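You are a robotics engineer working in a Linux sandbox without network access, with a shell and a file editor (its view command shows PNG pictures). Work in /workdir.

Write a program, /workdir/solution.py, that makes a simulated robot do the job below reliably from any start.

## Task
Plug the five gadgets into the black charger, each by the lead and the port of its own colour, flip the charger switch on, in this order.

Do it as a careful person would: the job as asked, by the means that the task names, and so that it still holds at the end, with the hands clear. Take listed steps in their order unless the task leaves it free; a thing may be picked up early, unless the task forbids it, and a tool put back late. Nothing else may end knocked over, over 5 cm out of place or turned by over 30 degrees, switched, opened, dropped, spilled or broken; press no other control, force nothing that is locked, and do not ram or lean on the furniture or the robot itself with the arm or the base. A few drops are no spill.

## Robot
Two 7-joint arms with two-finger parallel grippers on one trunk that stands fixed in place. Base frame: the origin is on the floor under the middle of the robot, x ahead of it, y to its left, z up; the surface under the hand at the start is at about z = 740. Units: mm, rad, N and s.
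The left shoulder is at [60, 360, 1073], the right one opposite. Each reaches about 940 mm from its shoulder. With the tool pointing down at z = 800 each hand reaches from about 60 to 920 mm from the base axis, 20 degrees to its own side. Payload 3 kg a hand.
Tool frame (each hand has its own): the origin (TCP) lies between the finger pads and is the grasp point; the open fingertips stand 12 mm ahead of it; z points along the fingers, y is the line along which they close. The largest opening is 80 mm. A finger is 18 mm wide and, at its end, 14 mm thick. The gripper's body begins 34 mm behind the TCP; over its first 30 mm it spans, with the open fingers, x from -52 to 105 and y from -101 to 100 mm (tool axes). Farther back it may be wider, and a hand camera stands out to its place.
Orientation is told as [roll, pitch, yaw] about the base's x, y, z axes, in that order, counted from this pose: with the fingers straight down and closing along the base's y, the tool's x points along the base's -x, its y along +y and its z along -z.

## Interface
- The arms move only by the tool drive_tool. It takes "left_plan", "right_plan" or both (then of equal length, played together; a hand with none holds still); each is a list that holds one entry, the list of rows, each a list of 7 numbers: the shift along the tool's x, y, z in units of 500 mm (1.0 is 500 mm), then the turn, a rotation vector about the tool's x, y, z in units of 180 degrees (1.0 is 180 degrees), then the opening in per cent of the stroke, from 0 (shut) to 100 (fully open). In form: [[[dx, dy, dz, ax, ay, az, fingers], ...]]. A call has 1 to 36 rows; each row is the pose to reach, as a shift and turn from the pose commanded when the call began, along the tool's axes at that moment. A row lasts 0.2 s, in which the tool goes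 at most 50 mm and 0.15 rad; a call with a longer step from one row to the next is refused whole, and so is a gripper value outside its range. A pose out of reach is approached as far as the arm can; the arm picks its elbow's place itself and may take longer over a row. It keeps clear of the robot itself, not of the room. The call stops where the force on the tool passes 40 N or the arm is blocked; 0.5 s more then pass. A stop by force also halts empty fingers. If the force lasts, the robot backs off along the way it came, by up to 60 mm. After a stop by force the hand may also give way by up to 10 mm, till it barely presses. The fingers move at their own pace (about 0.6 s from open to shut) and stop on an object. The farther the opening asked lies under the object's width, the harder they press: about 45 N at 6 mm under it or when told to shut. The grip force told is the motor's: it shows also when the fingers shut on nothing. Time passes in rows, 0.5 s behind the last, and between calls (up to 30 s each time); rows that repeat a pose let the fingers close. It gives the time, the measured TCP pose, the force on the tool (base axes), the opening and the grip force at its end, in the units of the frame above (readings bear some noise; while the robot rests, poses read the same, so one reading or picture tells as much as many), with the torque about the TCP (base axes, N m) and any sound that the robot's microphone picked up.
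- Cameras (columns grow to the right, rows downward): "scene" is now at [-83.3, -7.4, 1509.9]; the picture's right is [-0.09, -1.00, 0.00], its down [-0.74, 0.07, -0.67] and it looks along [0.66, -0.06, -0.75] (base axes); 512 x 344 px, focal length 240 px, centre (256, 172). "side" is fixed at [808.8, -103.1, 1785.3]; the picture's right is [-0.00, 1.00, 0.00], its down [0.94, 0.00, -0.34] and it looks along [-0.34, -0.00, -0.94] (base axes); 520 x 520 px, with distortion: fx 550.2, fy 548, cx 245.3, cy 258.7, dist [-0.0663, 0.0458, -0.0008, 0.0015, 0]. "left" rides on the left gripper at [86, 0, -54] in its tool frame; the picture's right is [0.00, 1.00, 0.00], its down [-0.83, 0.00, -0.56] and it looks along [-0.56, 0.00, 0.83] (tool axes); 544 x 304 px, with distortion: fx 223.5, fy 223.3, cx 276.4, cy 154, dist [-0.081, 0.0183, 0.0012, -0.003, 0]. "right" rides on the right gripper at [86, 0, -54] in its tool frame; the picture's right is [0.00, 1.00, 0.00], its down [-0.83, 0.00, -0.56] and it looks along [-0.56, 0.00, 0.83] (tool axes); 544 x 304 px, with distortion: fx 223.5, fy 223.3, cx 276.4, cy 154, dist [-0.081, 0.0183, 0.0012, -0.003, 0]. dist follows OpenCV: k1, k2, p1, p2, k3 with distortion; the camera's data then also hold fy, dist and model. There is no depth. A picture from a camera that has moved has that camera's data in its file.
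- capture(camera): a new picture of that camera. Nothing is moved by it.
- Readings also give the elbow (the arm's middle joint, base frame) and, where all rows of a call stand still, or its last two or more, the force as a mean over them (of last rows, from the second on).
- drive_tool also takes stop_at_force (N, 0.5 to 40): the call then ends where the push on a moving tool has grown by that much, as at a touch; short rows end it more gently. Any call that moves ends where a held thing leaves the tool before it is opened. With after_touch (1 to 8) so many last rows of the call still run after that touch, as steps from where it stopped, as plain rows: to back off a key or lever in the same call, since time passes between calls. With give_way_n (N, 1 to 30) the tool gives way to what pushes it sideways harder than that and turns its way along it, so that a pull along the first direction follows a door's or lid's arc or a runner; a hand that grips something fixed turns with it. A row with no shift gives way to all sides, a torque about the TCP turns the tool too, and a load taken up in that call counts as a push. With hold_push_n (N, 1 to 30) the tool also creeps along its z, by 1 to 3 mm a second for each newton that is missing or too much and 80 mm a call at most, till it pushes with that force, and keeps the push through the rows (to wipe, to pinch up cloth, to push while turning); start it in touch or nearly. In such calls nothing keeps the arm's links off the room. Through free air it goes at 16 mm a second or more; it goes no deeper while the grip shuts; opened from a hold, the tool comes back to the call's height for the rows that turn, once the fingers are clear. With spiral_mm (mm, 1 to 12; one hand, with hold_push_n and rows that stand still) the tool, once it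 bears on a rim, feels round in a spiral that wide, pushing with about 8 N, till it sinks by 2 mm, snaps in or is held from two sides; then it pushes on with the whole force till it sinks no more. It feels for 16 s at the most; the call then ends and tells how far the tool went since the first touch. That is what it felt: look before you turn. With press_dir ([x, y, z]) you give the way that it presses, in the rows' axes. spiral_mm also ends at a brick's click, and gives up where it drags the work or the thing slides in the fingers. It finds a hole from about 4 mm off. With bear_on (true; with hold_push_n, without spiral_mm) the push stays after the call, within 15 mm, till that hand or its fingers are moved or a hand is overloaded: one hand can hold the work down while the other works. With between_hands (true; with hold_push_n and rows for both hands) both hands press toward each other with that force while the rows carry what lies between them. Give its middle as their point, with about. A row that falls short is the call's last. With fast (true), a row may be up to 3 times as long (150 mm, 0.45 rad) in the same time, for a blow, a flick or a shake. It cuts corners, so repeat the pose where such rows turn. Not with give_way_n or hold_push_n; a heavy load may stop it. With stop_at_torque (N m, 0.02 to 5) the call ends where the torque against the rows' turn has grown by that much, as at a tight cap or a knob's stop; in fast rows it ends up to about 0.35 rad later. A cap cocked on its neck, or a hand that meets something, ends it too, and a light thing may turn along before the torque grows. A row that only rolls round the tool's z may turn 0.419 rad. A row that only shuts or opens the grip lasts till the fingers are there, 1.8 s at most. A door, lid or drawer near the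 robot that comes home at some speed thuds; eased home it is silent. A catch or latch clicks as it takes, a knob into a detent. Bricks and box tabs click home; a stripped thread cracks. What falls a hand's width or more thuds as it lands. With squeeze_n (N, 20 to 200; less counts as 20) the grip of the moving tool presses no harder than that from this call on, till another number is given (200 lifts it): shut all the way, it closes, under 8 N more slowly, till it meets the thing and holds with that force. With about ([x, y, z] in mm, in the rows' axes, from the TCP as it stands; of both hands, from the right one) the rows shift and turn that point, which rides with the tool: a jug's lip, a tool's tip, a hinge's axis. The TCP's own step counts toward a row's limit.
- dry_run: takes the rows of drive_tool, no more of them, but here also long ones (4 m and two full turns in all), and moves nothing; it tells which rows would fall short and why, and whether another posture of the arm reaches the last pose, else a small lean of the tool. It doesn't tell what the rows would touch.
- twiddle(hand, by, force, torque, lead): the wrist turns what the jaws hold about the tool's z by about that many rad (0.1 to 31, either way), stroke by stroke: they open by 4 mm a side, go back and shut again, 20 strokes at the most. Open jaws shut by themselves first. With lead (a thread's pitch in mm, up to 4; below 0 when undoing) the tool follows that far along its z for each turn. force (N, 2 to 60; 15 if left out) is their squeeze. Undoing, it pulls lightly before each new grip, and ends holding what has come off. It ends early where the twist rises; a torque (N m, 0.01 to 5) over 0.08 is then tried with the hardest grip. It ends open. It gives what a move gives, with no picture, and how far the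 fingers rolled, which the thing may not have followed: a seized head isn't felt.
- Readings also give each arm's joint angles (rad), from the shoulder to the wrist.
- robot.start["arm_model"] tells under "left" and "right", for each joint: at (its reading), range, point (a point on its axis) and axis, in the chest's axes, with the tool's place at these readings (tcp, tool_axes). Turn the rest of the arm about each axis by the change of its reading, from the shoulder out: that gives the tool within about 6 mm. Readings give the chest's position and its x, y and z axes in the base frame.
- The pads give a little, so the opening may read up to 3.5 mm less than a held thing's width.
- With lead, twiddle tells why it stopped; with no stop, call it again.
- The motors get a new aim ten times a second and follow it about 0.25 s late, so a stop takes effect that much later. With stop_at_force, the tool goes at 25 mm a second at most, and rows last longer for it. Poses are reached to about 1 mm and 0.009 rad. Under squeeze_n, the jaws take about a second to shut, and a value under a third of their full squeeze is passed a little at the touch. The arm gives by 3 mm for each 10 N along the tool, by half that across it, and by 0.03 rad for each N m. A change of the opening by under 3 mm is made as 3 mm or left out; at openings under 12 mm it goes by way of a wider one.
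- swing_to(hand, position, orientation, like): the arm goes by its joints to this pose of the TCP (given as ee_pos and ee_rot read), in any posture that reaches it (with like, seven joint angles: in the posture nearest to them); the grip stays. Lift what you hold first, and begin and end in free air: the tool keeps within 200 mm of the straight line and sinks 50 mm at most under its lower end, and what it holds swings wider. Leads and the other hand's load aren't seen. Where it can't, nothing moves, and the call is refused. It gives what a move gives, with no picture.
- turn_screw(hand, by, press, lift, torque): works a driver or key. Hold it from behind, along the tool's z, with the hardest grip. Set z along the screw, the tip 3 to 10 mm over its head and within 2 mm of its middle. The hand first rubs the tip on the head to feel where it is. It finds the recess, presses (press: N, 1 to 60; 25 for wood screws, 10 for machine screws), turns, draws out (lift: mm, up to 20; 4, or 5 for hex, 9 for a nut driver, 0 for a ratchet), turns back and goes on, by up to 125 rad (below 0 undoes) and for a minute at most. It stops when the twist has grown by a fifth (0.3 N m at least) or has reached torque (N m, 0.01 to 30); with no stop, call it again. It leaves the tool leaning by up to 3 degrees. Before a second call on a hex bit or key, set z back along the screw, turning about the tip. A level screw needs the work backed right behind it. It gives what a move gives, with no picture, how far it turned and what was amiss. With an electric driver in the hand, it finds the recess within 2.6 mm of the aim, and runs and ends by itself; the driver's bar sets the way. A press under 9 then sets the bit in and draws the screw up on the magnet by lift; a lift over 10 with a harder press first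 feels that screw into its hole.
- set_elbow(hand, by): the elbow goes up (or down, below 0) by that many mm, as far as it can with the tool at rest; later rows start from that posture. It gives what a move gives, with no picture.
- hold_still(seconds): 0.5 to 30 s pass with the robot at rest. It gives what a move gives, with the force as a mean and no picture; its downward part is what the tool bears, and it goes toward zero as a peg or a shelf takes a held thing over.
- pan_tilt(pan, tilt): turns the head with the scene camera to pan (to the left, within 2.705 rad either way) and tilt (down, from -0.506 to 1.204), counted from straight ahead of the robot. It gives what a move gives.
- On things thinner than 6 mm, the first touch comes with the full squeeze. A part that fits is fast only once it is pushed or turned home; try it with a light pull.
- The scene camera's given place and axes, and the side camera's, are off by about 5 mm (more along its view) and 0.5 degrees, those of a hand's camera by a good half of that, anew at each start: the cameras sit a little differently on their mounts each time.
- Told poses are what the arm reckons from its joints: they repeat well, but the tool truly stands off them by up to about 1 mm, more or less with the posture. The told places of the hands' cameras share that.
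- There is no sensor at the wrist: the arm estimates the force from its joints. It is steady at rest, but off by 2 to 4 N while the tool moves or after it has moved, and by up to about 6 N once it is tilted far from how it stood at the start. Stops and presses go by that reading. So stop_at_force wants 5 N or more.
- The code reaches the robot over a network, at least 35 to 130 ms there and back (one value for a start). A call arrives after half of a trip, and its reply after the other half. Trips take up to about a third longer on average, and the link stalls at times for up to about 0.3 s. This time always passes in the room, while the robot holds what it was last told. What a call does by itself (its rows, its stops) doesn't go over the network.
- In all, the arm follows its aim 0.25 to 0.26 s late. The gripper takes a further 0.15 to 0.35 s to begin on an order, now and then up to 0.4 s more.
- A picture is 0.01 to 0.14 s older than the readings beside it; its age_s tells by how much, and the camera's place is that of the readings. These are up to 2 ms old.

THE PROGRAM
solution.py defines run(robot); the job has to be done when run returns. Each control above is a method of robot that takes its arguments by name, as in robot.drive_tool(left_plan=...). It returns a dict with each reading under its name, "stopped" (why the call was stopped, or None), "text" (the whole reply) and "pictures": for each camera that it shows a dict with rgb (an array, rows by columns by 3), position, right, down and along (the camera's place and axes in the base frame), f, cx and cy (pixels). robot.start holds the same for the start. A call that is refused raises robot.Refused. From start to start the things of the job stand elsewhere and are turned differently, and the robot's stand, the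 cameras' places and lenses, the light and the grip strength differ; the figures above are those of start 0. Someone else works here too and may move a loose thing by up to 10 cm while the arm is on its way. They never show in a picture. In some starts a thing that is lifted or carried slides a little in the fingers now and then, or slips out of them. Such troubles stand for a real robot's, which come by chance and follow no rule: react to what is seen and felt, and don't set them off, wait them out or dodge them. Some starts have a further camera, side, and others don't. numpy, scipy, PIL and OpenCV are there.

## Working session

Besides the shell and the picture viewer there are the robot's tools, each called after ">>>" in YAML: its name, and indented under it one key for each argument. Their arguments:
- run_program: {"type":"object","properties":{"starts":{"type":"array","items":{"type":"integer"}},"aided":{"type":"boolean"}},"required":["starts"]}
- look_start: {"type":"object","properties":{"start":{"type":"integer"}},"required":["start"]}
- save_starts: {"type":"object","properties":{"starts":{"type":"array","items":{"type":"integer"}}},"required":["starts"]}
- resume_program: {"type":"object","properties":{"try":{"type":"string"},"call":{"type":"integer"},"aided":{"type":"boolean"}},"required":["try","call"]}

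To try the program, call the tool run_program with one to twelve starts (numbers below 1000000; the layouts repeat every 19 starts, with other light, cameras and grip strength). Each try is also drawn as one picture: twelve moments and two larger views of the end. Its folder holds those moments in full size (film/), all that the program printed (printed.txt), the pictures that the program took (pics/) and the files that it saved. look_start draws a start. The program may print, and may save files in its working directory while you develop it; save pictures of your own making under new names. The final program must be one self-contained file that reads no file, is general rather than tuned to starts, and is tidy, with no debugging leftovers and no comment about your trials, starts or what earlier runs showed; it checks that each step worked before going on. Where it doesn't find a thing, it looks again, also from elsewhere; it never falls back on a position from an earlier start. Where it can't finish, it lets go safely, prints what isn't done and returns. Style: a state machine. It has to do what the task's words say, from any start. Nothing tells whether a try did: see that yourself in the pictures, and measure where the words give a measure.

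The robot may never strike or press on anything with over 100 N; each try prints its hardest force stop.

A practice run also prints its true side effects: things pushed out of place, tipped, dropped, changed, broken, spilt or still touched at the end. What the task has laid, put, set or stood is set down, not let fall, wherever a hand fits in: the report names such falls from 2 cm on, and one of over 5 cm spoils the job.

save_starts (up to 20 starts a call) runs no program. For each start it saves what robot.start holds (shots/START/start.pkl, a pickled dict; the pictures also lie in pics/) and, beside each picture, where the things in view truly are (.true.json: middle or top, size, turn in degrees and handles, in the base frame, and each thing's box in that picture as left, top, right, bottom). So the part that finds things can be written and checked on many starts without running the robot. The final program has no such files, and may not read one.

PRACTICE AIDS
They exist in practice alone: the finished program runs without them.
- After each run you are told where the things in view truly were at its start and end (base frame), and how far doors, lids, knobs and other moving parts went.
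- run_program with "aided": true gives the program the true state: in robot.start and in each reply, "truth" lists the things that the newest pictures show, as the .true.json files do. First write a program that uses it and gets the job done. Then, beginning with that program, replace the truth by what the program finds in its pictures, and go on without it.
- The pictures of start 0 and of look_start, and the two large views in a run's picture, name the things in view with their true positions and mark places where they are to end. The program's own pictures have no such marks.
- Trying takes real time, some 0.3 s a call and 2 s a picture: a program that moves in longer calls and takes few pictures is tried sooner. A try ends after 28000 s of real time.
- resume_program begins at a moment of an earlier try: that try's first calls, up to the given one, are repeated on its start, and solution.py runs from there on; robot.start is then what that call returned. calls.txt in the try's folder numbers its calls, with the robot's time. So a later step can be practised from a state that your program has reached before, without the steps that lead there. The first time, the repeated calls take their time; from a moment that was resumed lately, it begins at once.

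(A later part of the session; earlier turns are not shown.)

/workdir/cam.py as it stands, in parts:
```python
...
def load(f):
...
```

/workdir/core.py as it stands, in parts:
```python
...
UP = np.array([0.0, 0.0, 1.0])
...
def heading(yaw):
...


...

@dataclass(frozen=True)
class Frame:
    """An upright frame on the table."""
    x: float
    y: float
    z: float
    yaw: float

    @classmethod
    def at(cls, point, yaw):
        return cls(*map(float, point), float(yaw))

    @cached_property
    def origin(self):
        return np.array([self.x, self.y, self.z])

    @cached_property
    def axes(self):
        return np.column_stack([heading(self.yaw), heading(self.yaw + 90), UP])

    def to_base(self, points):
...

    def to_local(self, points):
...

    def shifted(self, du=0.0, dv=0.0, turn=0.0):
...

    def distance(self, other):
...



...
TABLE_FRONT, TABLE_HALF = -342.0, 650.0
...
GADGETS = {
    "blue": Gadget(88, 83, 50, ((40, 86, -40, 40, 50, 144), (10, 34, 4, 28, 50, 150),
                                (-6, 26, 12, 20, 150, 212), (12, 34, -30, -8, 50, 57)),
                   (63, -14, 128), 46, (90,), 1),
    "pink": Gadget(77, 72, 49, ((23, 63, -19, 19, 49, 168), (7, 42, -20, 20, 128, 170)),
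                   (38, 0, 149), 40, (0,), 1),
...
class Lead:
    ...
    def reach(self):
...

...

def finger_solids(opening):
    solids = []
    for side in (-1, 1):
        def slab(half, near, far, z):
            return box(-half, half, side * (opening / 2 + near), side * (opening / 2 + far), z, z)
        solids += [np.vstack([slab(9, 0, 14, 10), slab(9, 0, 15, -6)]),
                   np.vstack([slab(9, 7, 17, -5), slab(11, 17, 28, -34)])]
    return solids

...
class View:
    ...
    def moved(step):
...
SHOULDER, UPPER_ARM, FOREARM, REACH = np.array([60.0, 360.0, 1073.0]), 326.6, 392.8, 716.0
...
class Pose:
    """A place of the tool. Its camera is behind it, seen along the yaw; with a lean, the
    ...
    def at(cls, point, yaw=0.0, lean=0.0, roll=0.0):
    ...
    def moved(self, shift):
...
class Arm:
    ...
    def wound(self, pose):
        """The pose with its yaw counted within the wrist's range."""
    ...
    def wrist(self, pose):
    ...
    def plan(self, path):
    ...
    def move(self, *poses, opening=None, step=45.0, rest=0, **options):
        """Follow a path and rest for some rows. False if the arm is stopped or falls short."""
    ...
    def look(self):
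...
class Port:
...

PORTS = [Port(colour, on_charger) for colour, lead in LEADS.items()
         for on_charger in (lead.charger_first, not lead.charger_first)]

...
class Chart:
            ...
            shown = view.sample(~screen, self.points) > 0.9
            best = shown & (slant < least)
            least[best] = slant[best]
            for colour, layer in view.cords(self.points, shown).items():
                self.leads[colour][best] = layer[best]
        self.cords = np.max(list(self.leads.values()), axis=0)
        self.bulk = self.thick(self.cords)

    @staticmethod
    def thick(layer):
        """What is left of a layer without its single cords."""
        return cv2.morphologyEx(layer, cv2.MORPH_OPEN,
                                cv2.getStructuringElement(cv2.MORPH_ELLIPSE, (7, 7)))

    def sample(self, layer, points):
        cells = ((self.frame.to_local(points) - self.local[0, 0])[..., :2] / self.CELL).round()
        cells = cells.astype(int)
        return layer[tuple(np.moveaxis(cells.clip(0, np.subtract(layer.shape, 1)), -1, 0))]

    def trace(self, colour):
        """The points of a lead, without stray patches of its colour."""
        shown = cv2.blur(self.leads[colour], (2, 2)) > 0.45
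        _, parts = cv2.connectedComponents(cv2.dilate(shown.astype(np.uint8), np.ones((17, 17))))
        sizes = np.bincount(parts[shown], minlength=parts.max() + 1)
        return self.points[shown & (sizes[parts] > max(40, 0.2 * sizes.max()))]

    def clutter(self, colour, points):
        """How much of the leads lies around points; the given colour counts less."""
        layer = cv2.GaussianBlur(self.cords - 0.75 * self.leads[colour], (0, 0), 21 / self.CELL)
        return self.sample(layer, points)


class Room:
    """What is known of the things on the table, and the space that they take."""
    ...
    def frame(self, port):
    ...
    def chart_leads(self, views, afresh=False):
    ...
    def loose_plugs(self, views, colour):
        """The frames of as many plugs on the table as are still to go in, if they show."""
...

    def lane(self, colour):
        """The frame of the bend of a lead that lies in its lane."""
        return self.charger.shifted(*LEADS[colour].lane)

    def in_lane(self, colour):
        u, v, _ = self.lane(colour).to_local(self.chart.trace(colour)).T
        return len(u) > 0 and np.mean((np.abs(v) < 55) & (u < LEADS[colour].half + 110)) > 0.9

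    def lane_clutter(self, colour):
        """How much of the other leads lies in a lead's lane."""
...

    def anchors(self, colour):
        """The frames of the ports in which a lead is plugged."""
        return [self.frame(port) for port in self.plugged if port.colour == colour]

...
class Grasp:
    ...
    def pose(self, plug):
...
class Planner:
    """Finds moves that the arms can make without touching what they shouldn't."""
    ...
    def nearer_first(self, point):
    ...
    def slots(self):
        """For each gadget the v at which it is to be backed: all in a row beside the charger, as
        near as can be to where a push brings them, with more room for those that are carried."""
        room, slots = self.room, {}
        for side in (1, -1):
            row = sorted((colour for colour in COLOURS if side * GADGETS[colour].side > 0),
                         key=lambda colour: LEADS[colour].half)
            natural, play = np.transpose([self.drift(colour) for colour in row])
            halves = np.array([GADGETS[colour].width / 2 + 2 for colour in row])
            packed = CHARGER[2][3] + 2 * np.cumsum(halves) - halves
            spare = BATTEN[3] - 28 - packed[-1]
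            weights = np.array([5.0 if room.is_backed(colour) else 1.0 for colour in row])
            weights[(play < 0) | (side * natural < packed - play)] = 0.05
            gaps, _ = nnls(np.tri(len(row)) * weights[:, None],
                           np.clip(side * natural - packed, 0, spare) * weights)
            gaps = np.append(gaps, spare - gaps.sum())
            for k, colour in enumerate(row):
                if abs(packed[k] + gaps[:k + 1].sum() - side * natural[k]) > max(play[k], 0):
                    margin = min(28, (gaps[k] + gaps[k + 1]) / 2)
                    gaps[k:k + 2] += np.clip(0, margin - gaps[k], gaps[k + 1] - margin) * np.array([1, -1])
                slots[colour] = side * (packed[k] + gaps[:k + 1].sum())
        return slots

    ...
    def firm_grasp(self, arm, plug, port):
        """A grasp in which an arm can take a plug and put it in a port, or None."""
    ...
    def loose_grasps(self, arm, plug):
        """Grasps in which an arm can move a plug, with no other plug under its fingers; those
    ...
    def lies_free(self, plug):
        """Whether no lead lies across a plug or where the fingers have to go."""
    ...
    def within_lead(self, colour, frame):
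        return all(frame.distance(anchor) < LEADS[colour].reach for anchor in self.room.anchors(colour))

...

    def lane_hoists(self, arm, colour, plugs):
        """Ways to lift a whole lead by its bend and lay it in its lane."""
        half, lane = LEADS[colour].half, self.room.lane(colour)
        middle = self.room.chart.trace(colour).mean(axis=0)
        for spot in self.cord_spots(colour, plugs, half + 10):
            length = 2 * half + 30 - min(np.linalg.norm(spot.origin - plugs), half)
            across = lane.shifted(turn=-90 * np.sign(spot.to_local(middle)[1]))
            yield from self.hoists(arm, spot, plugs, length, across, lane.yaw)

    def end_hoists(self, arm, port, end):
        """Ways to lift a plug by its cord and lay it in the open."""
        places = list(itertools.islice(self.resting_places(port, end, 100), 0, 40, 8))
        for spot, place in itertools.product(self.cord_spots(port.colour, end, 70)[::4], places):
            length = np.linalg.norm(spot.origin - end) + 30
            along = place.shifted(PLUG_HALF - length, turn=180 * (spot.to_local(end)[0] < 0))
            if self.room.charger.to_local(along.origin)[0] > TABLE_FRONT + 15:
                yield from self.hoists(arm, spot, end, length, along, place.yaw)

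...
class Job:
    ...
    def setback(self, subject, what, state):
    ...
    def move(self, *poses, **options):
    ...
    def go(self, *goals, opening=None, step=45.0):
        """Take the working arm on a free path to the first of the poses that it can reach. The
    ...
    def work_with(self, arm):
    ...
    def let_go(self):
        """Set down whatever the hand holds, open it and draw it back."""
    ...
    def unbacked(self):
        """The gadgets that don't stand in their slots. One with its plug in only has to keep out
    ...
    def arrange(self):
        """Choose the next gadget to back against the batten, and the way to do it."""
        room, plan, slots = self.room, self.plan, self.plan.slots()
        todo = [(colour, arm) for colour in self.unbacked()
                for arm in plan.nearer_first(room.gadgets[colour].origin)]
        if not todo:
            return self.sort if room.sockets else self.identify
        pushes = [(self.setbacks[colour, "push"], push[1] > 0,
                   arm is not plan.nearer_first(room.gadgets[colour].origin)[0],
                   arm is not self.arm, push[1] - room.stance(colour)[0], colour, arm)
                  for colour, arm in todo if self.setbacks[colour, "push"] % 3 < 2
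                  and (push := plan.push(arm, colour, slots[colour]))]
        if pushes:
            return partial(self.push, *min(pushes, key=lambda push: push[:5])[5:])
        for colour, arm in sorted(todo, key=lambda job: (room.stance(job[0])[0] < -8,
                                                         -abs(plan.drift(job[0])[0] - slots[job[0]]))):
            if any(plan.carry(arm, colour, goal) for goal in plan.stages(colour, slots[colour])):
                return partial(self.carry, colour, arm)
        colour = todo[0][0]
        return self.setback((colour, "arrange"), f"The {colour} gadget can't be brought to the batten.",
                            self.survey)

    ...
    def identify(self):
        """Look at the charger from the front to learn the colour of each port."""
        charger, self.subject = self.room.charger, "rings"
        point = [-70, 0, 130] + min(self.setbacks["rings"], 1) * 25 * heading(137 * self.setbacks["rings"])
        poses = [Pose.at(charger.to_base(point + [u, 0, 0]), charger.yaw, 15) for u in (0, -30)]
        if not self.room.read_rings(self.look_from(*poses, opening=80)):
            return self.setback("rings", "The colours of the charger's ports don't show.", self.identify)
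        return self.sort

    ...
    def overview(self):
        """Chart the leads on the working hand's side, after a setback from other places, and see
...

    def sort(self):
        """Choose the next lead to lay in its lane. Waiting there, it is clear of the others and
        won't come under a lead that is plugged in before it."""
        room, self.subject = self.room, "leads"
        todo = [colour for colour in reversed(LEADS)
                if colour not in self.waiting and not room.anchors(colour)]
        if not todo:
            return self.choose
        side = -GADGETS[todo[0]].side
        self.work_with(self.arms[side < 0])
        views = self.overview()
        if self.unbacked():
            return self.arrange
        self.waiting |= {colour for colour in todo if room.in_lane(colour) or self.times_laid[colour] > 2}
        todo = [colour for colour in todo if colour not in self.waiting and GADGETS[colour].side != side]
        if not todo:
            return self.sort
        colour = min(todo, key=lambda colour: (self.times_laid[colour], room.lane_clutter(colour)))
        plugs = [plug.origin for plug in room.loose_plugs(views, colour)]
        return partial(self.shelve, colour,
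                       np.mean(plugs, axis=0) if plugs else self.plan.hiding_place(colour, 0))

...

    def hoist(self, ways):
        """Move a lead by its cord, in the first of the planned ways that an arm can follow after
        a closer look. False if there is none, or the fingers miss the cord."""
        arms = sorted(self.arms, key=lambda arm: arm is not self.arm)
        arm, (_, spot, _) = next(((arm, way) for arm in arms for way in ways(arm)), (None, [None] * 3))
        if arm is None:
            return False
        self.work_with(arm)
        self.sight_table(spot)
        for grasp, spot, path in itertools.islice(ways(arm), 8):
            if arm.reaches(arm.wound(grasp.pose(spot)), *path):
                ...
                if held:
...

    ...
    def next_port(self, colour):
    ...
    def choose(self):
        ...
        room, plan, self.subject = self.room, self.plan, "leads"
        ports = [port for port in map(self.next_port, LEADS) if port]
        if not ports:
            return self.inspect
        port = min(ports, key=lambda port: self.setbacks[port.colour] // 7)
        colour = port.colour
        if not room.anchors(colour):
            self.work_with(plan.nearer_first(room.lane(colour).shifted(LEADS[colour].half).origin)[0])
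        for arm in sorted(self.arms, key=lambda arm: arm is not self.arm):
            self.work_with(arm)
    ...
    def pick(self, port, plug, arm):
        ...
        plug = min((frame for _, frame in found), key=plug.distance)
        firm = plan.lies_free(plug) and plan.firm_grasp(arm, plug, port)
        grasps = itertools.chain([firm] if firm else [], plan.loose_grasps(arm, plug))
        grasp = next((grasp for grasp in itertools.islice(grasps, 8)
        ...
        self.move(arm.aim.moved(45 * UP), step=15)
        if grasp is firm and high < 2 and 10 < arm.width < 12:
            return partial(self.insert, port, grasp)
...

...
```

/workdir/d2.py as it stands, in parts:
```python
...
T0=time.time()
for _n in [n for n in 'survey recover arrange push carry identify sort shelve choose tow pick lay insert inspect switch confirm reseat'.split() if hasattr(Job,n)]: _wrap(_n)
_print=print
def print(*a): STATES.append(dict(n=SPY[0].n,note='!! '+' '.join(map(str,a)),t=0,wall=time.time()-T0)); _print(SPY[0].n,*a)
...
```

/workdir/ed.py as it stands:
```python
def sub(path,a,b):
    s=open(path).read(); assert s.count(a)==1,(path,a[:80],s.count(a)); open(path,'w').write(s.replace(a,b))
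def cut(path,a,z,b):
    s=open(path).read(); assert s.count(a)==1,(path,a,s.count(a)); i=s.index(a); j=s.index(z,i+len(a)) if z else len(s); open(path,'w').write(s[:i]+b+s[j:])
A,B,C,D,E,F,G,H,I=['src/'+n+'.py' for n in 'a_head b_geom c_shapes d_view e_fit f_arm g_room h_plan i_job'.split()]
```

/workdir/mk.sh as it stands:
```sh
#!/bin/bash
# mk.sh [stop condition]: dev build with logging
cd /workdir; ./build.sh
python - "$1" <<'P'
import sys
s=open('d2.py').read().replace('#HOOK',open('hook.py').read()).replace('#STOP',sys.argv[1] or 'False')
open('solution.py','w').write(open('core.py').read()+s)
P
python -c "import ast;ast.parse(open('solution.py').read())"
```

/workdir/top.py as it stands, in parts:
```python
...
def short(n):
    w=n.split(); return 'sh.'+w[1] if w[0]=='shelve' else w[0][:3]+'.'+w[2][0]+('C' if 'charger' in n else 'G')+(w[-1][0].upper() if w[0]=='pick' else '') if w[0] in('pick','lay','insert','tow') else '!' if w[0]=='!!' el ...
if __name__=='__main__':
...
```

View /workdir/v/a.png

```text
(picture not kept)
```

```bash
cd /workdir && python tl.py c 016_start6 222 232; echo; python tl.py c 016_start6 379 387; echo; python tl.py c 016_start9 110 121; grep -n "def cords" -A32 src/d_view.py
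```

```text
222 l 5 [445.1, 592.5, 802.6] [0.2 0.3 0. ] F [2.7, 0.5, 2.0] w 24.1 
223 l 3 [445.3, 591.7, 766.5] [-0.3 -0.1  0. ] F [-0.2, 1.3, 0.9] w 24.1 
224 l 14 [445.0, 592.0, 752.6] [0.  0.  0.1] F [0.3, -0.5, 7.7] w 23.8 
225 l 1 [445.0, 591.9, 752.6] [0.  0.  0.1] F [2.2, 0.8, 0.6] w 24.1 
226 l 6 [445.0, 591.9, 752.6] [-0.1  0.   0.1] F [2.1, 0.8, 0.6] w 1.7 
227 l 22 [483.4, 371.3, 1104.6] [0.  0.  0.1] F [1.4, 3.0, 0.8] w 1.7 
228 l 8 [476.0, 284.0, 1105.1] [-0.1  0.   0. ] F [1.6, 2.0, -0.7] w 1.7 
229 l 22 [476.9, 542.5, 907.9] [0.  0.  0.1] F [2.9, 1.4, 1.8] w 1.7 
230 l 12 [476.4, 598.2, 764.3] [0. 0. 0.] F [1.9, 0.4, 3.1] w 1.7 stopped in row 12 (left hand): the force on the tool passed its limit at 40
231 l 3 [476.4, 598.2, 764.3] [0.  0.  0.1] F [2.8, 1.8, 2.0] w 1.7 stopped in row 2 (left hand): the force on the tool changed by as much as w
232 l 6 [476.5, 598.2, 764.5] [0. 0. 0.] F [1.7, 0.5, 0.5] w 23.5 

379 r 5 [642.6, -202.5, 802.4] [-0.2 -0.1 75.1] F [0.6, 1.5, 1.4] w 23.8 
380 r 3 [643.4, -202.7, 766.5] [-0.1 -0.1 75.1] F [2.2, 0.9, 0.1] w 23.8 
381 r 14 [643.8, -202.5, 754.8] [ 0.2  0.1 75.2] F [0.4, 0.5, 3.2] w 23.8 stopped in row 13 (right hand): the force on the tool changed by as much as
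382 r 1 [643.0, -202.6, 755.2] [ 0.1  0.  75.2] F [1.1, 1.0, 0.9] w 23.8 
383 r 6 [642.8, -202.6, 755.3] [-0.4 -0.1 75.2] F [-0.1, 1.4, -0.5] w 2.0 
384 r 22 [653.9, -19.5, 1064.6] [-0.3  0.  47.3] F [-0.4, 1.8, -0.3] w 1.4 
385 r 20 [657.3, 30.0, 1064.8] [ 0.  -0.2 -5.7] F [0.1, 1.5, -0.7] w 0.0 stopped in row 8 (right hand): the held thing left the tool; the commanded 
386 r 6 [657.4, 29.8, 1064.8] [ 0.  -0.2 -5.6] F [0.8, 1.4, -0.2] w 24.1 
387 r 3 [657.3, 30.1, 1109.0] [ 0.  -0.2 -5.6] F [1.3, 1.1, -0.7] w 24.1 

111 l 14 [594.7, 59.3, 889.4] [ 0.  -0.2 -1.3] F [0.7, 0.2, -0.7] w 80.0 
112 cap
114 l 6 [716.5, 57.6, 933.9] [ 0.1  0.2 -0.5] F [0.1, -0.3, -1.8] w 80.0 
115 l 9 [717.0, 57.9, 889.1] [ 0.1  0.3 -0.5] F [1.2, -1.2, -1.0] w 80.0 
116 l 6 [717.1, 57.8, 889.1] [ 0.2  0.  -0.4] F [1.9, -0.8, -1.3] w 37.4 
117 l 2 [717.2, 57.7, 904.8] [ 0.1  0.  -0.4] F [1.5, -0.5, -4.8] w 37.4 
118 l 6 [743.8, 61.7, 915.1] [-0.2 -0.4 -0.1] F [4.2, -3.8, 10.2] w 24.6 stopped in row 5 (left hand): the force on the tool changed by as much as w
119 l 6 [742.9, 64.9, 902.1] [ 0.1  0.  -0.1] F [1.8, -1.3, 1.4] w 0.0 stopped in row 1 (left hand): the held thing left the tool; the commanded p
120 l 6 [743.0, 65.2, 901.8] [ 0.1 -0.1 -0.1] F [0.5, -0.5, 0.4] w 24.2 
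121 l 4 [742.7, 65.1, 947.0] [ 0.1 -0.1 -0.1] F [1.1, -1.5, -2.0] w 24.2 
123:    def cords(self, points, shown):
124-        """For each colour, which points of a grid on the table its lead covers. Cords are too
125-        thin to show their full colour, so they are told by how they tint their surroundings."""
126-        light = np.log(self.sample(cv2.GaussianBlur(self.rgb, (0, 0), 0.6), points) + 8)
127-        tint = (light - light.mean(axis=2, keepdims=True)) * shown[..., None]
128-        tint -= cv2.medianBlur((128 + 250 * tint).clip(0, 255).astype(np.uint8), 35) / 250 - 0.51
129-        tint = tint @ np.array([[0.816, 0], [-0.408, 0.707], [-0.408, -0.707]]) * shown[..., None]
130-        strength = np.linalg.norm(tint, axis=2)
131-        across, along = np.moveaxis(cv2.GaussianBlur(tint * strength[..., None], (0, 0), 1), 2, 0)
132-        hue = (np.degrees(np.arctan2(along, across)) + 90) % 360 - 90
133-        layers = {}
134-        for colour, (low, high) in TINTS.items():
135-            own = (strength * (hue > low) * (hue <= high)).astype(np.float32)
136-            peak = cv2.dilate(own, np.ones((7, 7)))
137-            layers[colour] = ramp(own / (peak + 1e-3), 0.45, 0.7) * ramp(own, 0.05, 0.09)
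138-        return layers
139-
140-    def foreign(self, colour):
141-        """Mask of the pixels on or next to a lead or gadget of another colour."""
142-        others = np.max([self.paint[c] for c in COLOURS if c != colour], axis=0)
143-        solid = cv2.morphologyEx((others > 0.6).astype(np.uint8), cv2.MORPH_OPEN, np.ones((2, 2)))
144-        return (cv2.dilate(solid, np.ones((3, 3))) > 0) & (self.paint[colour] < 0.7)
145-
146-
147-def strongest_rise(profiles, steps):
148-    """Place and steepness of the strongest rise in each row of profiles."""
149-    slope = np.gradient(cv2.GaussianBlur(profiles, (9, 1), 1.2), axis=1)
150-    rows, peak = np.arange(len(slope)), slope[:, 1:-1].argmax(axis=1) + 1
151-    before, top, after = (slope[rows, peak + k] for k in (-1, 0, 1))
152-    shift = np.clip(0.5 * (after - before) / np.maximum(2 * top - before - after, 1e-6), -1, 1)
153-    return steps[peak] + shift * (steps[1] - steps[0]), top
154-
155-
```

```bash
cd /workdir && python vw.py 016_start7 205-218 2 1.2; python tl.py c 016_start7 196 205
```

```text
3
196 l 1 [473.4, 47.7, 752.6] [  0.3   0.  -14.8] F [-1.4, 0.6, 1.2] w 24.4 
197 l 6 [473.5, 47.8, 752.7] [  0.3   0.  -14.9] F [-1.5, 0.7, 1.1] w 2.0 
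198 l 22 [651.4, 59.8, 1069.1] [  0.1  -0.1 -10.9] F [-0.5, -1.1, 0.8] w 2.0 
199 l 15 [643.5, 286.8, 1069.5] [0.1 0.  0.1] F [-2.1, -1.9, 0.1] w 2.0 
200 l 22 [643.7, 533.6, 870.7] [0.1 0.  0.2] F [-2.0, -0.4, 1.0] w 2.0 
201 l 8 [644.0, 569.0, 758.3] [0.1 0.  0.1] F [-1.1, -2.1, 0.7] w 2.0 
202 l 2 [643.6, 568.8, 753.2] [0.2 0.  0.2] F [-1.5, -0.1, 2.0] w 2.0 
203 l 6 [643.6, 568.8, 753.4] [0.2 0.  0.2] F [-1.3, -0.1, 1.7] w 23.8 
204 l 3 [643.1, 569.3, 798.1] [0.1 0.  0.2] F [-1.3, -0.4, -1.2] w 23.8 
```

View /workdir/v/a.png

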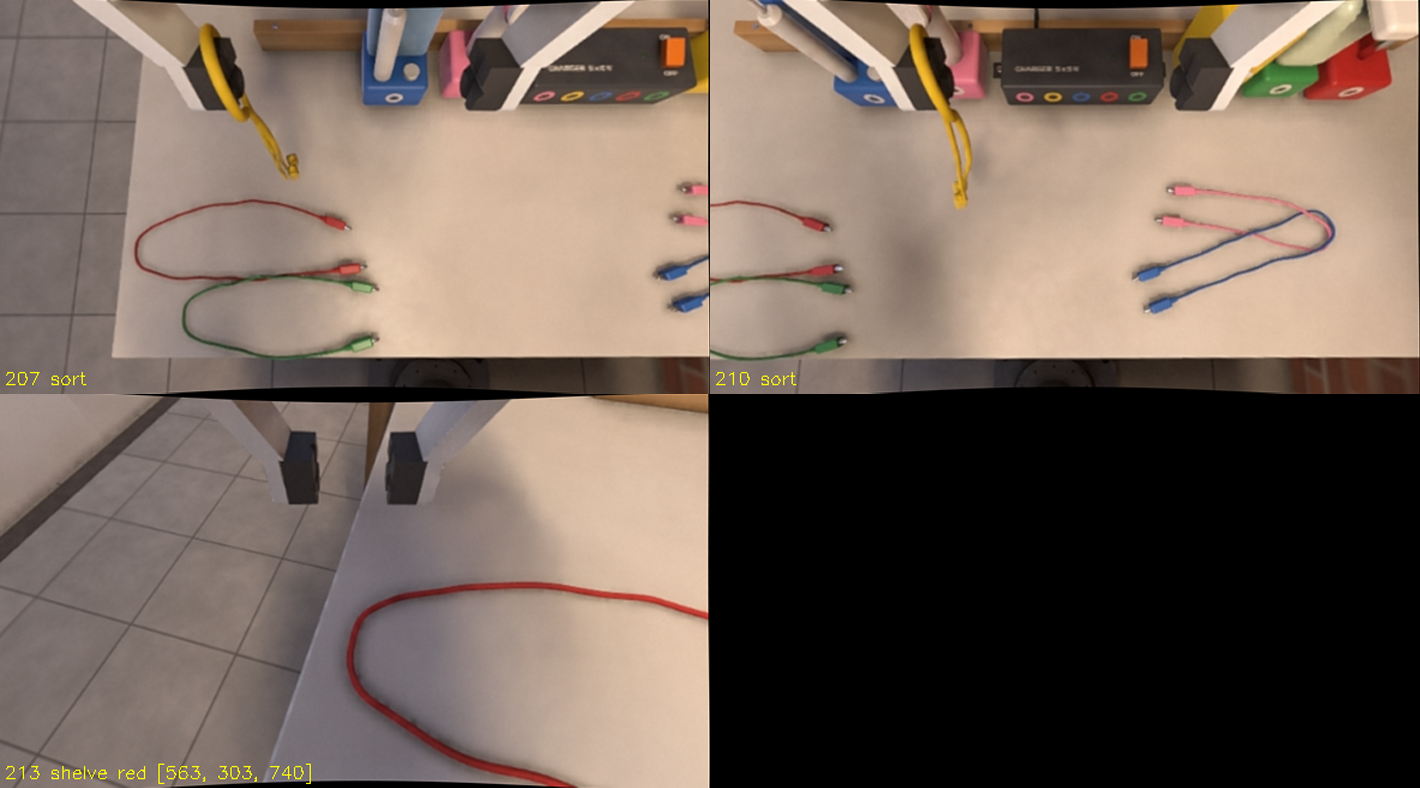

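```bash
cd /workdir && cp -r src src_v16 && python - <<'P'
from ed import *
cut(C,'@dataclass(frozen=True)\nclass Lead:','def finger_solids','''@dataclass(frozen=True)
class Lead:
    """A lead: its length from plug to plug, and the lane in which it waits for its turn (u and v
    of the outer plug in the charger's frame, and the way it points)."""
    length: float
    lane: tuple = ()


# In the order in which they are plugged in: no loose lead lies between one and its ports.
LEADS = {
    "yellow": Lead(495),
    "pink": Lead(449, (-245, -540, -89)),
    "red": Lead(615, (-225, 605, 87)),
    "blue": Lead(547, (-305, -590, -91)),
    "green": Lead(517, (-305, 590, 91)),
}


''')
sub(G,'''PORTS = [Port(colour, on_charger) for colour, lead in LEADS.items()
         for on_charger in (lead.charger_first, not lead.charger_first)]''','''PORTS = [Port(colour, on_charger) for colour in LEADS for on_charger in (False, True)]''')
cut(G,'    def lane(self, colour):','    def anchors','''    def lane(self, colour):
        """The frame of the outer plug of a lead that lies in its lane."""
        return self.charger.shifted(*LEADS[colour].lane)

    def in_lane(self, colour):
        across = self.lane(colour).to_local(self.chart.trace(colour))[:, 1]
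        return len(across) > 0 and np.ptp(self.chart.trace(colour)[:, 1]) > 0.7 * LEADS[colour].length and np.mean(np.abs(across) < 60) > 0.9

''')
sub(H,'key=lambda colour: LEADS[colour].half)','key=lambda colour: LEADS[colour].length)')
sub(H,'''        return all(frame.distance(anchor) < LEADS[colour].reach for anchor in self.room.anchors(colour))''','''        return all(frame.distance(anchor) < LEADS[colour].length - 145
                   for anchor in self.room.anchors(colour))''')
cut(H,'    def lane_hoists','    def end_hoists','''    @staticmethod
    def aloft(arm, pose, point, share=1.0):
        """A pose moved to a point, and tilted by a share toward where it has the most reach."""
        way = Frame.at(arm.shoulder, pose.yaw).to_local(point)[:2]
        tilt = (1 - share) * np.array([pose.lean, pose.roll]) + share * way / 22
        return Pose.at(point, pose.yaw, *tilt)

    def raising(self, arm, colour):
        """A path that draws a lead up by the held plug till it hangs free."""
        charger = self.room.charger
        u, v, _ = charger.to_local(np.vstack([self.room.chart.trace(colour), arm.aim.position])).mean(axis=0)
        top = charger.to_base([np.clip(u, TABLE_FRONT + 80, -110), v, LEADS[colour].length + 30])
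        return [self.aloft(arm, arm.aim, arm.aim.position + share * (top - arm.aim.position), share)
                for share in (0.5, 1)]

    def spreading(self, arm, grasp, colour):
        """A path on which a hanging lead touches down at the inner end of its lane, and is laid
        out along it."""
        length, lane = LEADS[colour].length, self.room.lane(colour)
        end = arm.wound(grasp.pose(lane))
        return [self.aloft(arm, end, end.position + (np.cos(angle) - 1) * (length - 40) * heading(lane.yaw)
                           + np.sin(angle) * (length + spare) * UP, np.sin(angle))
                for angle, spare in zip(np.radians([90, 90, 72, 54, 36, 18, 2]), (20, -30, -20, -20, -30, -40, 0))]

''')
cut(I,'    def sort(self):','    def hoist(self, ways):','''    def unsorted(self):
        return [colour for colour in ("green", "red", "blue", "pink") if colour not in self.waiting]

    def sort(self):
        """Choose the next lead to lay in its lane. Waiting there, it is clear of the others and
        won't come under a lead that is plugged in before it."""
        room, plan, self.subject = self.room, self.plan, "leads"
        side = GADGETS[self.unsorted()[0]].side
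        self.work_with(self.arms[side > 0])
        views = self.overview()
        if self.unbacked():
            return self.arrange
        self.waiting |= {colour for colour in self.unsorted()
                         if room.in_lane(colour) or self.times_laid[colour] > 2}
        todo = [colour for colour in self.unsorted() if GADGETS[colour].side == side]
        if not todo:
            return self.choose
        colour, port = todo[0], self.next_port(todo[0])
        self.times_laid[colour] += 1
        plugs = room.loose_plugs(views, colour)
        for plug in sorted(plugs, key=lambda plug: not plan.lies_free(plug)):
            if any(plan.loose_grasps(self.arm, plug)):
                return partial(self.pick, port, plug, self.arm)
        return self.setback(colour, f"No {colour} plug is at hand.",
                            partial(self.tow, port, plugs[0] if plugs else None))

    def spread(self, colour, grasp):
        """Draw a lead straight up by the held plug, which frees it from the others, and lay it
        in its lane."""
        top, *down = self.plan.spreading(self.arm, grasp, colour)
        self.move(*self.plan.raising(self.arm, colour), step=22, rest=3)
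        self.arm.look()
        self.go(top, step=22)
        self.move(rest=8)
        self.arm.look()
        self.move(*down, step=20)
        self.let_go()
        return self.sort

''')
sub(I,'''            return self.sort if room.sockets else self.identify''','''            return self.choose if room.sockets else self.identify''')
sub(I,'''self.identify)
        return self.sort''','''self.identify)
        return self.choose''')
sub(I,'''        ports = [port for port in map(self.next_port, LEADS) if port]
        if not ports:''','''        ports = [port for port in map(self.next_port, LEADS) if port]
        if self.unsorted():
            return self.sort
        if not ports:''')
sub(I,'''        if not room.anchors(colour):
            self.work_with(plan.nearer_first(room.lane(colour).shifted(LEADS[colour].half).origin)[0])
''','')
sub(I,'''        firm = plan.lies_free(plug) and plan.firm_grasp(arm, plug, port)
''','''        sorting = colour in self.unsorted()
        firm = not sorting and plan.lies_free(plug) and plan.firm_grasp(arm, plug, port)
''')
sub(I,'''        if grasp is firm and high < 2''','''        if sorting:
            return partial(self.spread, colour, grasp)
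        if grasp is firm and high < 2''')
P
sed -i 's/sort shelve choose/sort spread choose/' d2.py; sed -i "s/'sh.'+w\[1\] if w\[0\]=='shelve'/'sp.'+w[1] if w[0]=='spread'/" top.py
./mk.sh "name=='choose' and not job.unsorted()"; python - <<'P'
import pickle
L=pickle.load(open('/workdir/runs/016_start9/log.pkl','rb'))
print([j['range'] for j in L['start']['arm_model']['left']['joints']] if isinstance(L['start']['arm_model']['left'],dict) and 'joints' in L['start']['arm_model']['left'] else L['start']['arm_model']['left'])
P
cat > t33.py <<'P'
from top import *
VS=pickle.load(open('v/ov.pkl','rb'))
class A(Arm):
    def __init__(s,side): s.side=side; s.shoulder=SHOULDER*[1,side,1]; s.hand='LR'[side<0]
for r,(R,V) in VS.items():
    R.chart_leads(V,True); P=Planner(R,[A(1),A(-1)]); print(r,round(R.charger.x),round(R.charger.y),end=': ')
    for c in ('green','red','blue','pink'):
        arm=P.arms[GADGETS[c].side>0]; o=[]
        for p in R.loose_plugs(V,c):
            g=next(P.loose_grasps(arm,p),None)
            if g is None: o.append(None); continue
            arm.aim=arm.wound(g.pose(p)).moved(45*UP)
            o.append((int(P.lies_free(p)),int(100*max(map(arm.strain,P.raising(arm,c)))),int(100*max(np.linalg.norm(arm.wrist(q)-arm.shoulder)/REACH for q in P.spreading(arm,g,c)))))
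        print(c[0],*o,end=' ')
    print()
P
python t33.py
```

```text
{'at': [0.19583, 0.18099, 0.08273, 1.86244, -0.01693, 1.09834, 0.28519], 'range': [[-2.86234, 2.86234], [-1.72788, 1.72788], [-2.86234, 2.86234], [0.10472, 3.03687], [-2.86234, 2.86234], [-0.57596, 3.12414], [-3.64774, 2.07694]], 'point': [[60.0, 360.0, 0.0], [60.0, 360.0, 0.0], [115.8, 348.9, 310.8], [193.8, 326.5, 296.0], [558.4, 221.2, 194.9], [558.4, 221.2, 194.9], [642.9, 196.5, 88.0]], 'axis': [[0.0, 0.0, -1.0], [0.1945, 0.9809, 0.0], [-0.1766, 0.035, -0.9837], [0.2736, 0.9617, -0.0149], [-0.8548, 0.2502, 0.4546], [0.281, 0.9597, 0.0002], [-0.0005, -0.0001, 1.0]], 'slides': [False, False, False, False, False, False, False], 'tcp': [643.0, 196.5, -12.0], 'tool_axes': [[-1.0, -0.0003, -0.0005], [-0.0003, 1.0, 0.0001], [0.0005, 0.0001, -1.0]]}
015_start209 663 -51: g (0, 65, 66) (0, 65, 67) r (1, 83, 82) (1, 83, 82) b (1, 67, 67) (1, 67, 67) p (1, 60, 56) (1, 60, 56) 
015_start210 663 49: g (1, 62, 63) (1, 62, 63) r (1, 77, 78) (0, 77, 78) b (1, 74, 70) (1, 74, 70) p (0, 61, 60) (0, 61, 60) 
015_start211 713 -100: g (1, 70, 70) (1, 70, 70) r (1, 90, 87) (1, 90, 87) b (1, 67, 68) (1, 67, 68) p (1, 63, 58) (1, 63, 58) 
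015_start212 663 0: g (1, 65, 64) (1, 65, 64) r (1, 78, 80) (0, 78, 80) b (1, 66, 69) (1, 66, 69) p (1, 66, 58) (1, 66, 58) 
015_start213 614 -1: g (1, 65, 62) (1, 65, 62) r (0, 77, 79) (0, 77, 78) b (1, 67, 67) (1, 67, 67) p (1, 63, 56) (1, 63, 56) 
015_start214 664 1: g (0, 62, 64) (0, 62, 65) r (1, 77, 80) (1, 77, 80) b (1, 66, 69) (1, 66, 69) p (1, 65, 58) (1, 65, 58) 
015_start215 763 52: g (1, 67, 67) (1, 67, 67) r (1, 84, 83) (1, 84, 83) b (1, 77, 75) (1, 77, 75) p (1, 74, 67) (1, 74, 66) 
015_start216 764 -52: g (1, 71, 71) (1, 71, 71) r (1, 84, 87) (1, 84, 87) b (1, 73, 71) (1, 73, 71) p (1, 68, 63) (1, 68, 63) 
015_start217 764 50: g (1, 67, 67) (1, 67, 67) r (1, 82, 83) (1, 82, 83) b (0, 76, 75) (1, 76, 75) p (1, 73, 66) (1, 73, 66) 
015_start218 713 -101: g (1, 69, 70) (1, 69, 70) r (1, 86, 87) (1, 86, 87) b (1, 69, 68) (1, 69, 68) p (1, 67, 63) (1, 67, 58) 
```

>>> run_program:
  starts: [4,6,7,9]

```text
start 4: the program ran to its end; ended at 1136 s after 2838 calls; force stops 0; side effects: charge green lead a on the floor; charge green lead b on the floor; picture: runs/017_start4/film.png
truly, at the start (base frame, mm): green lead middle [292.0, 130.0, 742.0]; green plug middle [317.0, -6.0, 746.0], turned -164.0 degrees; green plug middle [356.0, 7.0, 746.0], turned -158.0 degrees; red lead middle [486.0, 325.0, 742.0]; red plug middle [485.0, 162.0, 746.0], turned 114.0 degrees; red plug middle [527.0, 167.0, 746.0], turned -69.0 degrees; yellow lead middle [455.0, 173.0, 743.0]; yellow plug middle [483.0, 44.0, 746.0], turned -60.0 degrees; yellow plug middle [521.0, 60.0, 746.0], turned 48.0 degrees; blue lead middle [438.0, -251.0, 742.0]; blue plug middle [385.0, -112.0, 746.0], turned 63.0 degrees; blue plug middle [426.0, -103.0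, 746.0], turned 89.0 degrees; pink lead middle [520.0, -165.0, 742.0]; pink plug middle [540.0, -43.0, 746.0], turned 46.0 degrees; pink plug middle [580.0, -57.0, 746.0], turned 40.0 degrees; charger switch middle [657.0, -70.0, 797.0], turned to -9.0 degrees (shut -9.0, open 9.0)
truly, at the end (base frame, mm): green lead middle [246.0, 10.0, 35.0]; green plug middle [161.0, 78.0, 24.0], turned -39.0 degrees; green plug middle [231.0, 130.0, 6.0], turned -137.0 degrees; red lead middle [364.0, 358.0, 745.0]; red plug middle [384.0, 608.0, 751.0], turned 65.0 degrees; red plug middle [368.0, 93.0, 746.0], turned -41.0 degrees; yellow lead middle [452.0, 172.0, 742.0]; yellow plug middle [483.0, 44.0, 746.0], turned -1.0 degrees; yellow plug middle [519.0, 59.0, 746.0], turned -21.0 degrees; blue lead middle [351.0, -378.0, 745.0]; blue plug middle [306.0, -593.0, 754.0], turned -113.0 degrees; blue plug middle [313.0, -149.0, 746.0], turned 138.0 degrees; pink lead middle [520.0, -165.0, 742.0]; pink plug middle [540.0, -43.0, 746.0], turned 46.0 degrees; pink plug middle [580.0, -57.0, 746.0], turned 40.0 degrees; charger switch middle [657.0, -70.0, 797.0], turned to -9.0 degrees (shut -9.0, open 9.0)
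truly, parts that move: charger switch turns from -9 (shut) to 9 (open) degrees: -9 at the start, -9 to -9 on the way, -9 at the end
155 The left hand has no free path.
201 No green plug is at hand.
207 No green plug is at hand.
243 The left hand has no free path.
316 The left hand has no free path.
419 The right hand was stopped on its way.
508 The right hand was stopped on its way.
647 The right hand has no free path.
784 The right hand has no free path.
921 The right hand has no free path.
1058 The right hand has no free path.
1195 The right hand has no free path.
1332 The right hand has no free path.
1469 The right hand has no free path.
1606 The right hand has no free path.
1743 The right hand has no free path.
1880 The right hand has no free path.
2017 The right hand has no free path.
2154 The right hand has no free path.
2291 The right hand has no free path.
2428 The right hand has no free path.
2565 The right hand has no free path.
2702 The right hand has no free path.
2838 The right hand has no free path.
2838 Not done: the yellow gadget has no plug in it; the yellow port of the charger has no plug in it; the pink gadget has no plug in it; the pink port of the charger has no plug in it; the red gadget has no plug in it; the red port of the charger has no plug in it; the blue gadget has no plug in it; the blue port of the charger has no plug in it; the green gadget has no plug in it; the green port of the charger has no plug in it; the charger isn't switched on.

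start 6: the program ran to its end; ended at 907 s after 574 calls; force stops 0; side effects: none; picture: runs/017_start6/film.png
truly, at the start (base frame, mm): green lead middle [429.0, 340.0, 740.0]; green plug middle [472.0, 209.0, 746.0], turned -133.0 degrees; green plug middle [509.0, 228.0, 746.0], turned -153.0 degrees; red lead middle [614.0, 235.0, 743.0]; red plug middle [522.0, 99.0, 746.0], turned 142.0 degrees; red plug middle [560.0, 82.0, 746.0], turned -176.0 degrees; yellow lead middle [671.0, 230.0, 743.0]; yellow plug middle [637.0, 102.0, 746.0], turned -27.0 degrees; yellow plug middle [677.0, 96.0, 746.0], turned 33.0 degrees; blue lead middle [573.0, -141.0, 743.0]; blue plug middle [517.0, -3.0, 746.0], turned -163.0 degrees; blue plug middle [558.0, 7.0, 746.0], turned -168.0 degrees; pink lead middle [634.0, -149.0, 743.0]; pink plug middle [633.0, -28.0, 746.0], turned 14.0 degrees; pink plug middle [674.0, -31.0, 746.0], turned -28.0 degrees; charger switch middle [807.0, -20.0, 797.0], turned to -9.0 degrees (shut -9.0, open 9.0)
truly, at the end (base frame, mm): green lead middle [417.0, 46.0, 736.0]; green plug middle [474.0, 120.0, 746.0], turned 52.0 degrees; green plug middle [470.0, 172.0, 750.0], turned 46.0 degrees; red lead middle [565.0, -53.0, 752.0]; red plug middle [642.0, -206.0, 746.0], turned -47.0 degrees; red plug middle [570.0, 153.0, 747.0], turned 126.0 degrees; yellow lead middle [619.0, 224.0, 742.0]; yellow plug middle [600.0, 94.0, 746.0], turned -91.0 degrees; yellow plug middle [677.0, 96.0, 746.0], turned 161.0 degrees; blue lead middle [485.0, -328.0, 744.0]; blue plug middle [436.0, -540.0, 746.0], turned -134.0 degrees; blue plug middle [459.0, -89.0, 746.0], turned -165.0 degrees; pink lead middle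 [556.0, -293.0, 757.0]; pink plug middle [521.0, -491.0, 751.0], turned -93.0 degrees; pink plug middle [523.0, -116.0, 759.0], turned 58.0 degrees; charger switch middle [807.0, -20.0, 797.0], turned to -9.0 degrees (shut -9.0, open 9.0)
truly, parts that move: charger switch turns from -9 (shut) to 9 (open) degrees: -9 at the start, -9 to -9 on the way, -9 at the end
30 Gadgets not found: blue.
159 The left hand has no free path.
251 The left hand was stopped on its way.
362 The fingers have no room at the red plug.
574 Not done: the yellow gadget has no plug in it; the yellow port of the charger has no plug in it; the pink gadget has no plug in it; the pink port of the charger has no plug in it; the red gadget has no plug in it; the red port of the charger has no plug in it; the blue gadget has no plug in it; the blue port of the charger has no plug in it; the green gadget has no plug in it; the green port of the charger has no plug in it; the charger isn't switched on.

start 7: the program ran to its end; ended at 772 s after 477 calls; force stops 0; side effects: none; picture: runs/017_start7/film.png
truly, at the start (base frame, mm): green lead middle [472.0, 127.0, 742.0]; green plug middle [455.0, -10.0, 746.0], turned -88.0 degrees; green plug middle [497.0, -9.0, 746.0], turned -115.0 degrees; red lead middle [545.0, 119.0, 743.0]; red plug middle [548.0, -45.0, 746.0], turned -138.0 degrees; red plug middle [589.0, -38.0, 746.0], turned -88.0 degrees; yellow lead middle [603.0, 78.0, 743.0]; yellow plug middle [670.0, -37.0, 746.0], turned -144.0 degrees; yellow plug middle [702.0, -11.0, 746.0], turned -145.0 degrees; blue lead middle [556.0, -283.0, 744.0]; blue plug middle [488.0, -151.0, 746.0], turned 22.0 degrees; blue plug middle [528.0, -138.0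, 746.0], turned 38.0 degrees; pink lead middle [597.0, -301.0, 743.0]; pink plug middle [596.0, -173.0, 746.0], turned 178.0 degrees; pink plug middle [638.0, -191.0, 746.0], turned -176.0 degrees; charger switch middle [807.0, -120.0, 797.0], turned to -9.0 degrees (shut -9.0, open 9.0)
truly, at the end (base frame, mm): green lead middle [452.0, 323.0, 742.0]; green plug middle [485.0, 95.0, 746.0], turned -117.0 degrees; green plug middle [460.0, 552.0, 746.0], turned -17.0 degrees; red lead middle [518.0, 287.0, 744.0]; red plug middle [520.0, 15.0, 749.0], turned 66.0 degrees; red plug middle [540.0, 551.0, 750.0], turned 97.0 degrees; yellow lead middle [571.0, 19.0, 742.0]; yellow plug middle [673.0, -48.0, 746.0], turned -168.0 degrees; yellow plug middle [710.0, -18.0, 746.0], turned 164.0 degrees; blue lead middle [447.0, -410.0, 746.0]; blue plug middle [477.0, -184.0, 746.0], turned 164.0 degrees; blue plug middle [461.0, -643.0, 750.0], turned -91.0 degrees; pink lead middle [546.0, -404.0, 745.0]; pink plug middle [521.0, -594.0, 750.0], turned -95.0 degrees; pink plug middle [498.0, -215.0, 746.0], turned 94.0 degrees; charger switch middle [807.0, -120.0, 797.0], turned to -9.0 degrees (shut -9.0, open 9.0)
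truly, parts that move: charger switch turns from -9 (shut) to 9 (open) degrees: -9 at the start, -9 to -9 on the way, -9 at the end
169 The left hand has no free path.
331 The right hand was stopped on its way.
404 No pink plug is at hand.
422 No pink plug is at hand.
477 Not done: the yellow gadget has no plug in it; the yellow port of the charger has no plug in it; the pink gadget has no plug in it; the pink port of the charger has no plug in it; the red gadget has no plug in it; the red port of the charger has no plug in it; the blue gadget has no plug in it; the blue port of the charger has no plug in it; the green gadget has no plug in it; the green port of the charger has no plug in it; the charger isn't switched on.

start 9: the program ran to its end; ended at 1029 s after 672 calls; force stops 0; side effects: none; picture: runs/017_start9/film.png
truly, at the start (base frame, mm): green lead middle [531.0, 206.0, 742.0]; green plug middle [449.0, 94.0, 746.0], turned -122.0 degrees; green plug middle [486.0, 75.0, 746.0], turned -118.0 degrees; red lead middle [588.0, 99.0, 743.0]; red plug middle [492.0, -34.0, 746.0], turned 101.0 degrees; red plug middle [531.0, -53.0, 746.0], turned 60.0 degrees; yellow lead middle [546.0, 83.0, 744.0]; yellow plug middle [576.0, -47.0, 747.0], turned -67.0 degrees; yellow plug middle [615.0, -31.0, 746.0], turned 161.0 degrees; blue lead middle [477.0, -426.0, 742.0]; blue plug middle [494.0, -279.0, 746.0], turned 35.0 degrees; blue plug middle [535.0, -290.0, 746.0], turned 62.0 degrees; pink lead middle [660.0, -279.0, 742.0]; pink plug middle [643.0, -160.0, 746.0], turned 81.0 degrees; pink plug middle [685.0, -156.0, 746.0], turned -134.0 degrees; charger switch middle [757.0, -170.0, 797.0], turned to -9.0 degrees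 (shut -9.0, open 9.0)
truly, at the end (base frame, mm): green lead middle [361.0, 283.0, 683.0]; green plug middle [407.0, 103.0, 746.0], turned 145.0 degrees; green plug middle [395.0, 480.0, 748.0], turned 136.0 degrees; red lead middle [451.0, 259.0, 749.0]; red plug middle [458.0, 28.0, 746.0], turned -123.0 degrees; red plug middle [490.0, 510.0, 750.0], turned 91.0 degrees; yellow lead middle [591.0, 102.0, 754.0]; yellow plug middle [592.0, -30.0, 746.0], turned 0.0 degrees; yellow plug middle [623.0, -23.0, 746.0], turned 19.0 degrees; blue lead middle [464.0, -472.0, 747.0]; blue plug middle [405.0, -683.0, 751.0], turned -170.0 degrees; blue plug middle [419.0, -247.0, 749.0], turned 94.0 degrees; pink lead middle [432.0, -450.0, 755.0]; pink plug middle [472.0, -267.0, 747.0], turned 121.0 degrees; pink plug middle [465.0, -642.0, 751.0], turned -89.0 degrees; charger switch middle [757.0, -170.0, 797.0], turned to -9.0 degrees (shut -9.0, open 9.0)
truly, parts that move: charger switch turns from -9 (shut) to 9 (open) degrees: -9 at the start, -9 to -9 on the way, -9 at the end
173 The left hand was stopped on its way.
319 The left hand has no free path.
505 The right hand was stopped on its way.
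672 Not done: the yellow gadget has no plug in it; the yellow port of the charger has no plug in it; the pink gadget has no plug in it; the pink port of the charger has no plug in it; the red gadget has no plug in it; the red port of the charger has no plug in it; the blue gadget has no plug in it; the blue port of the charger has no plug in it; the green gadget has no plug in it; the green port of the charger has no plug in it; the charger isn't switched on.
```

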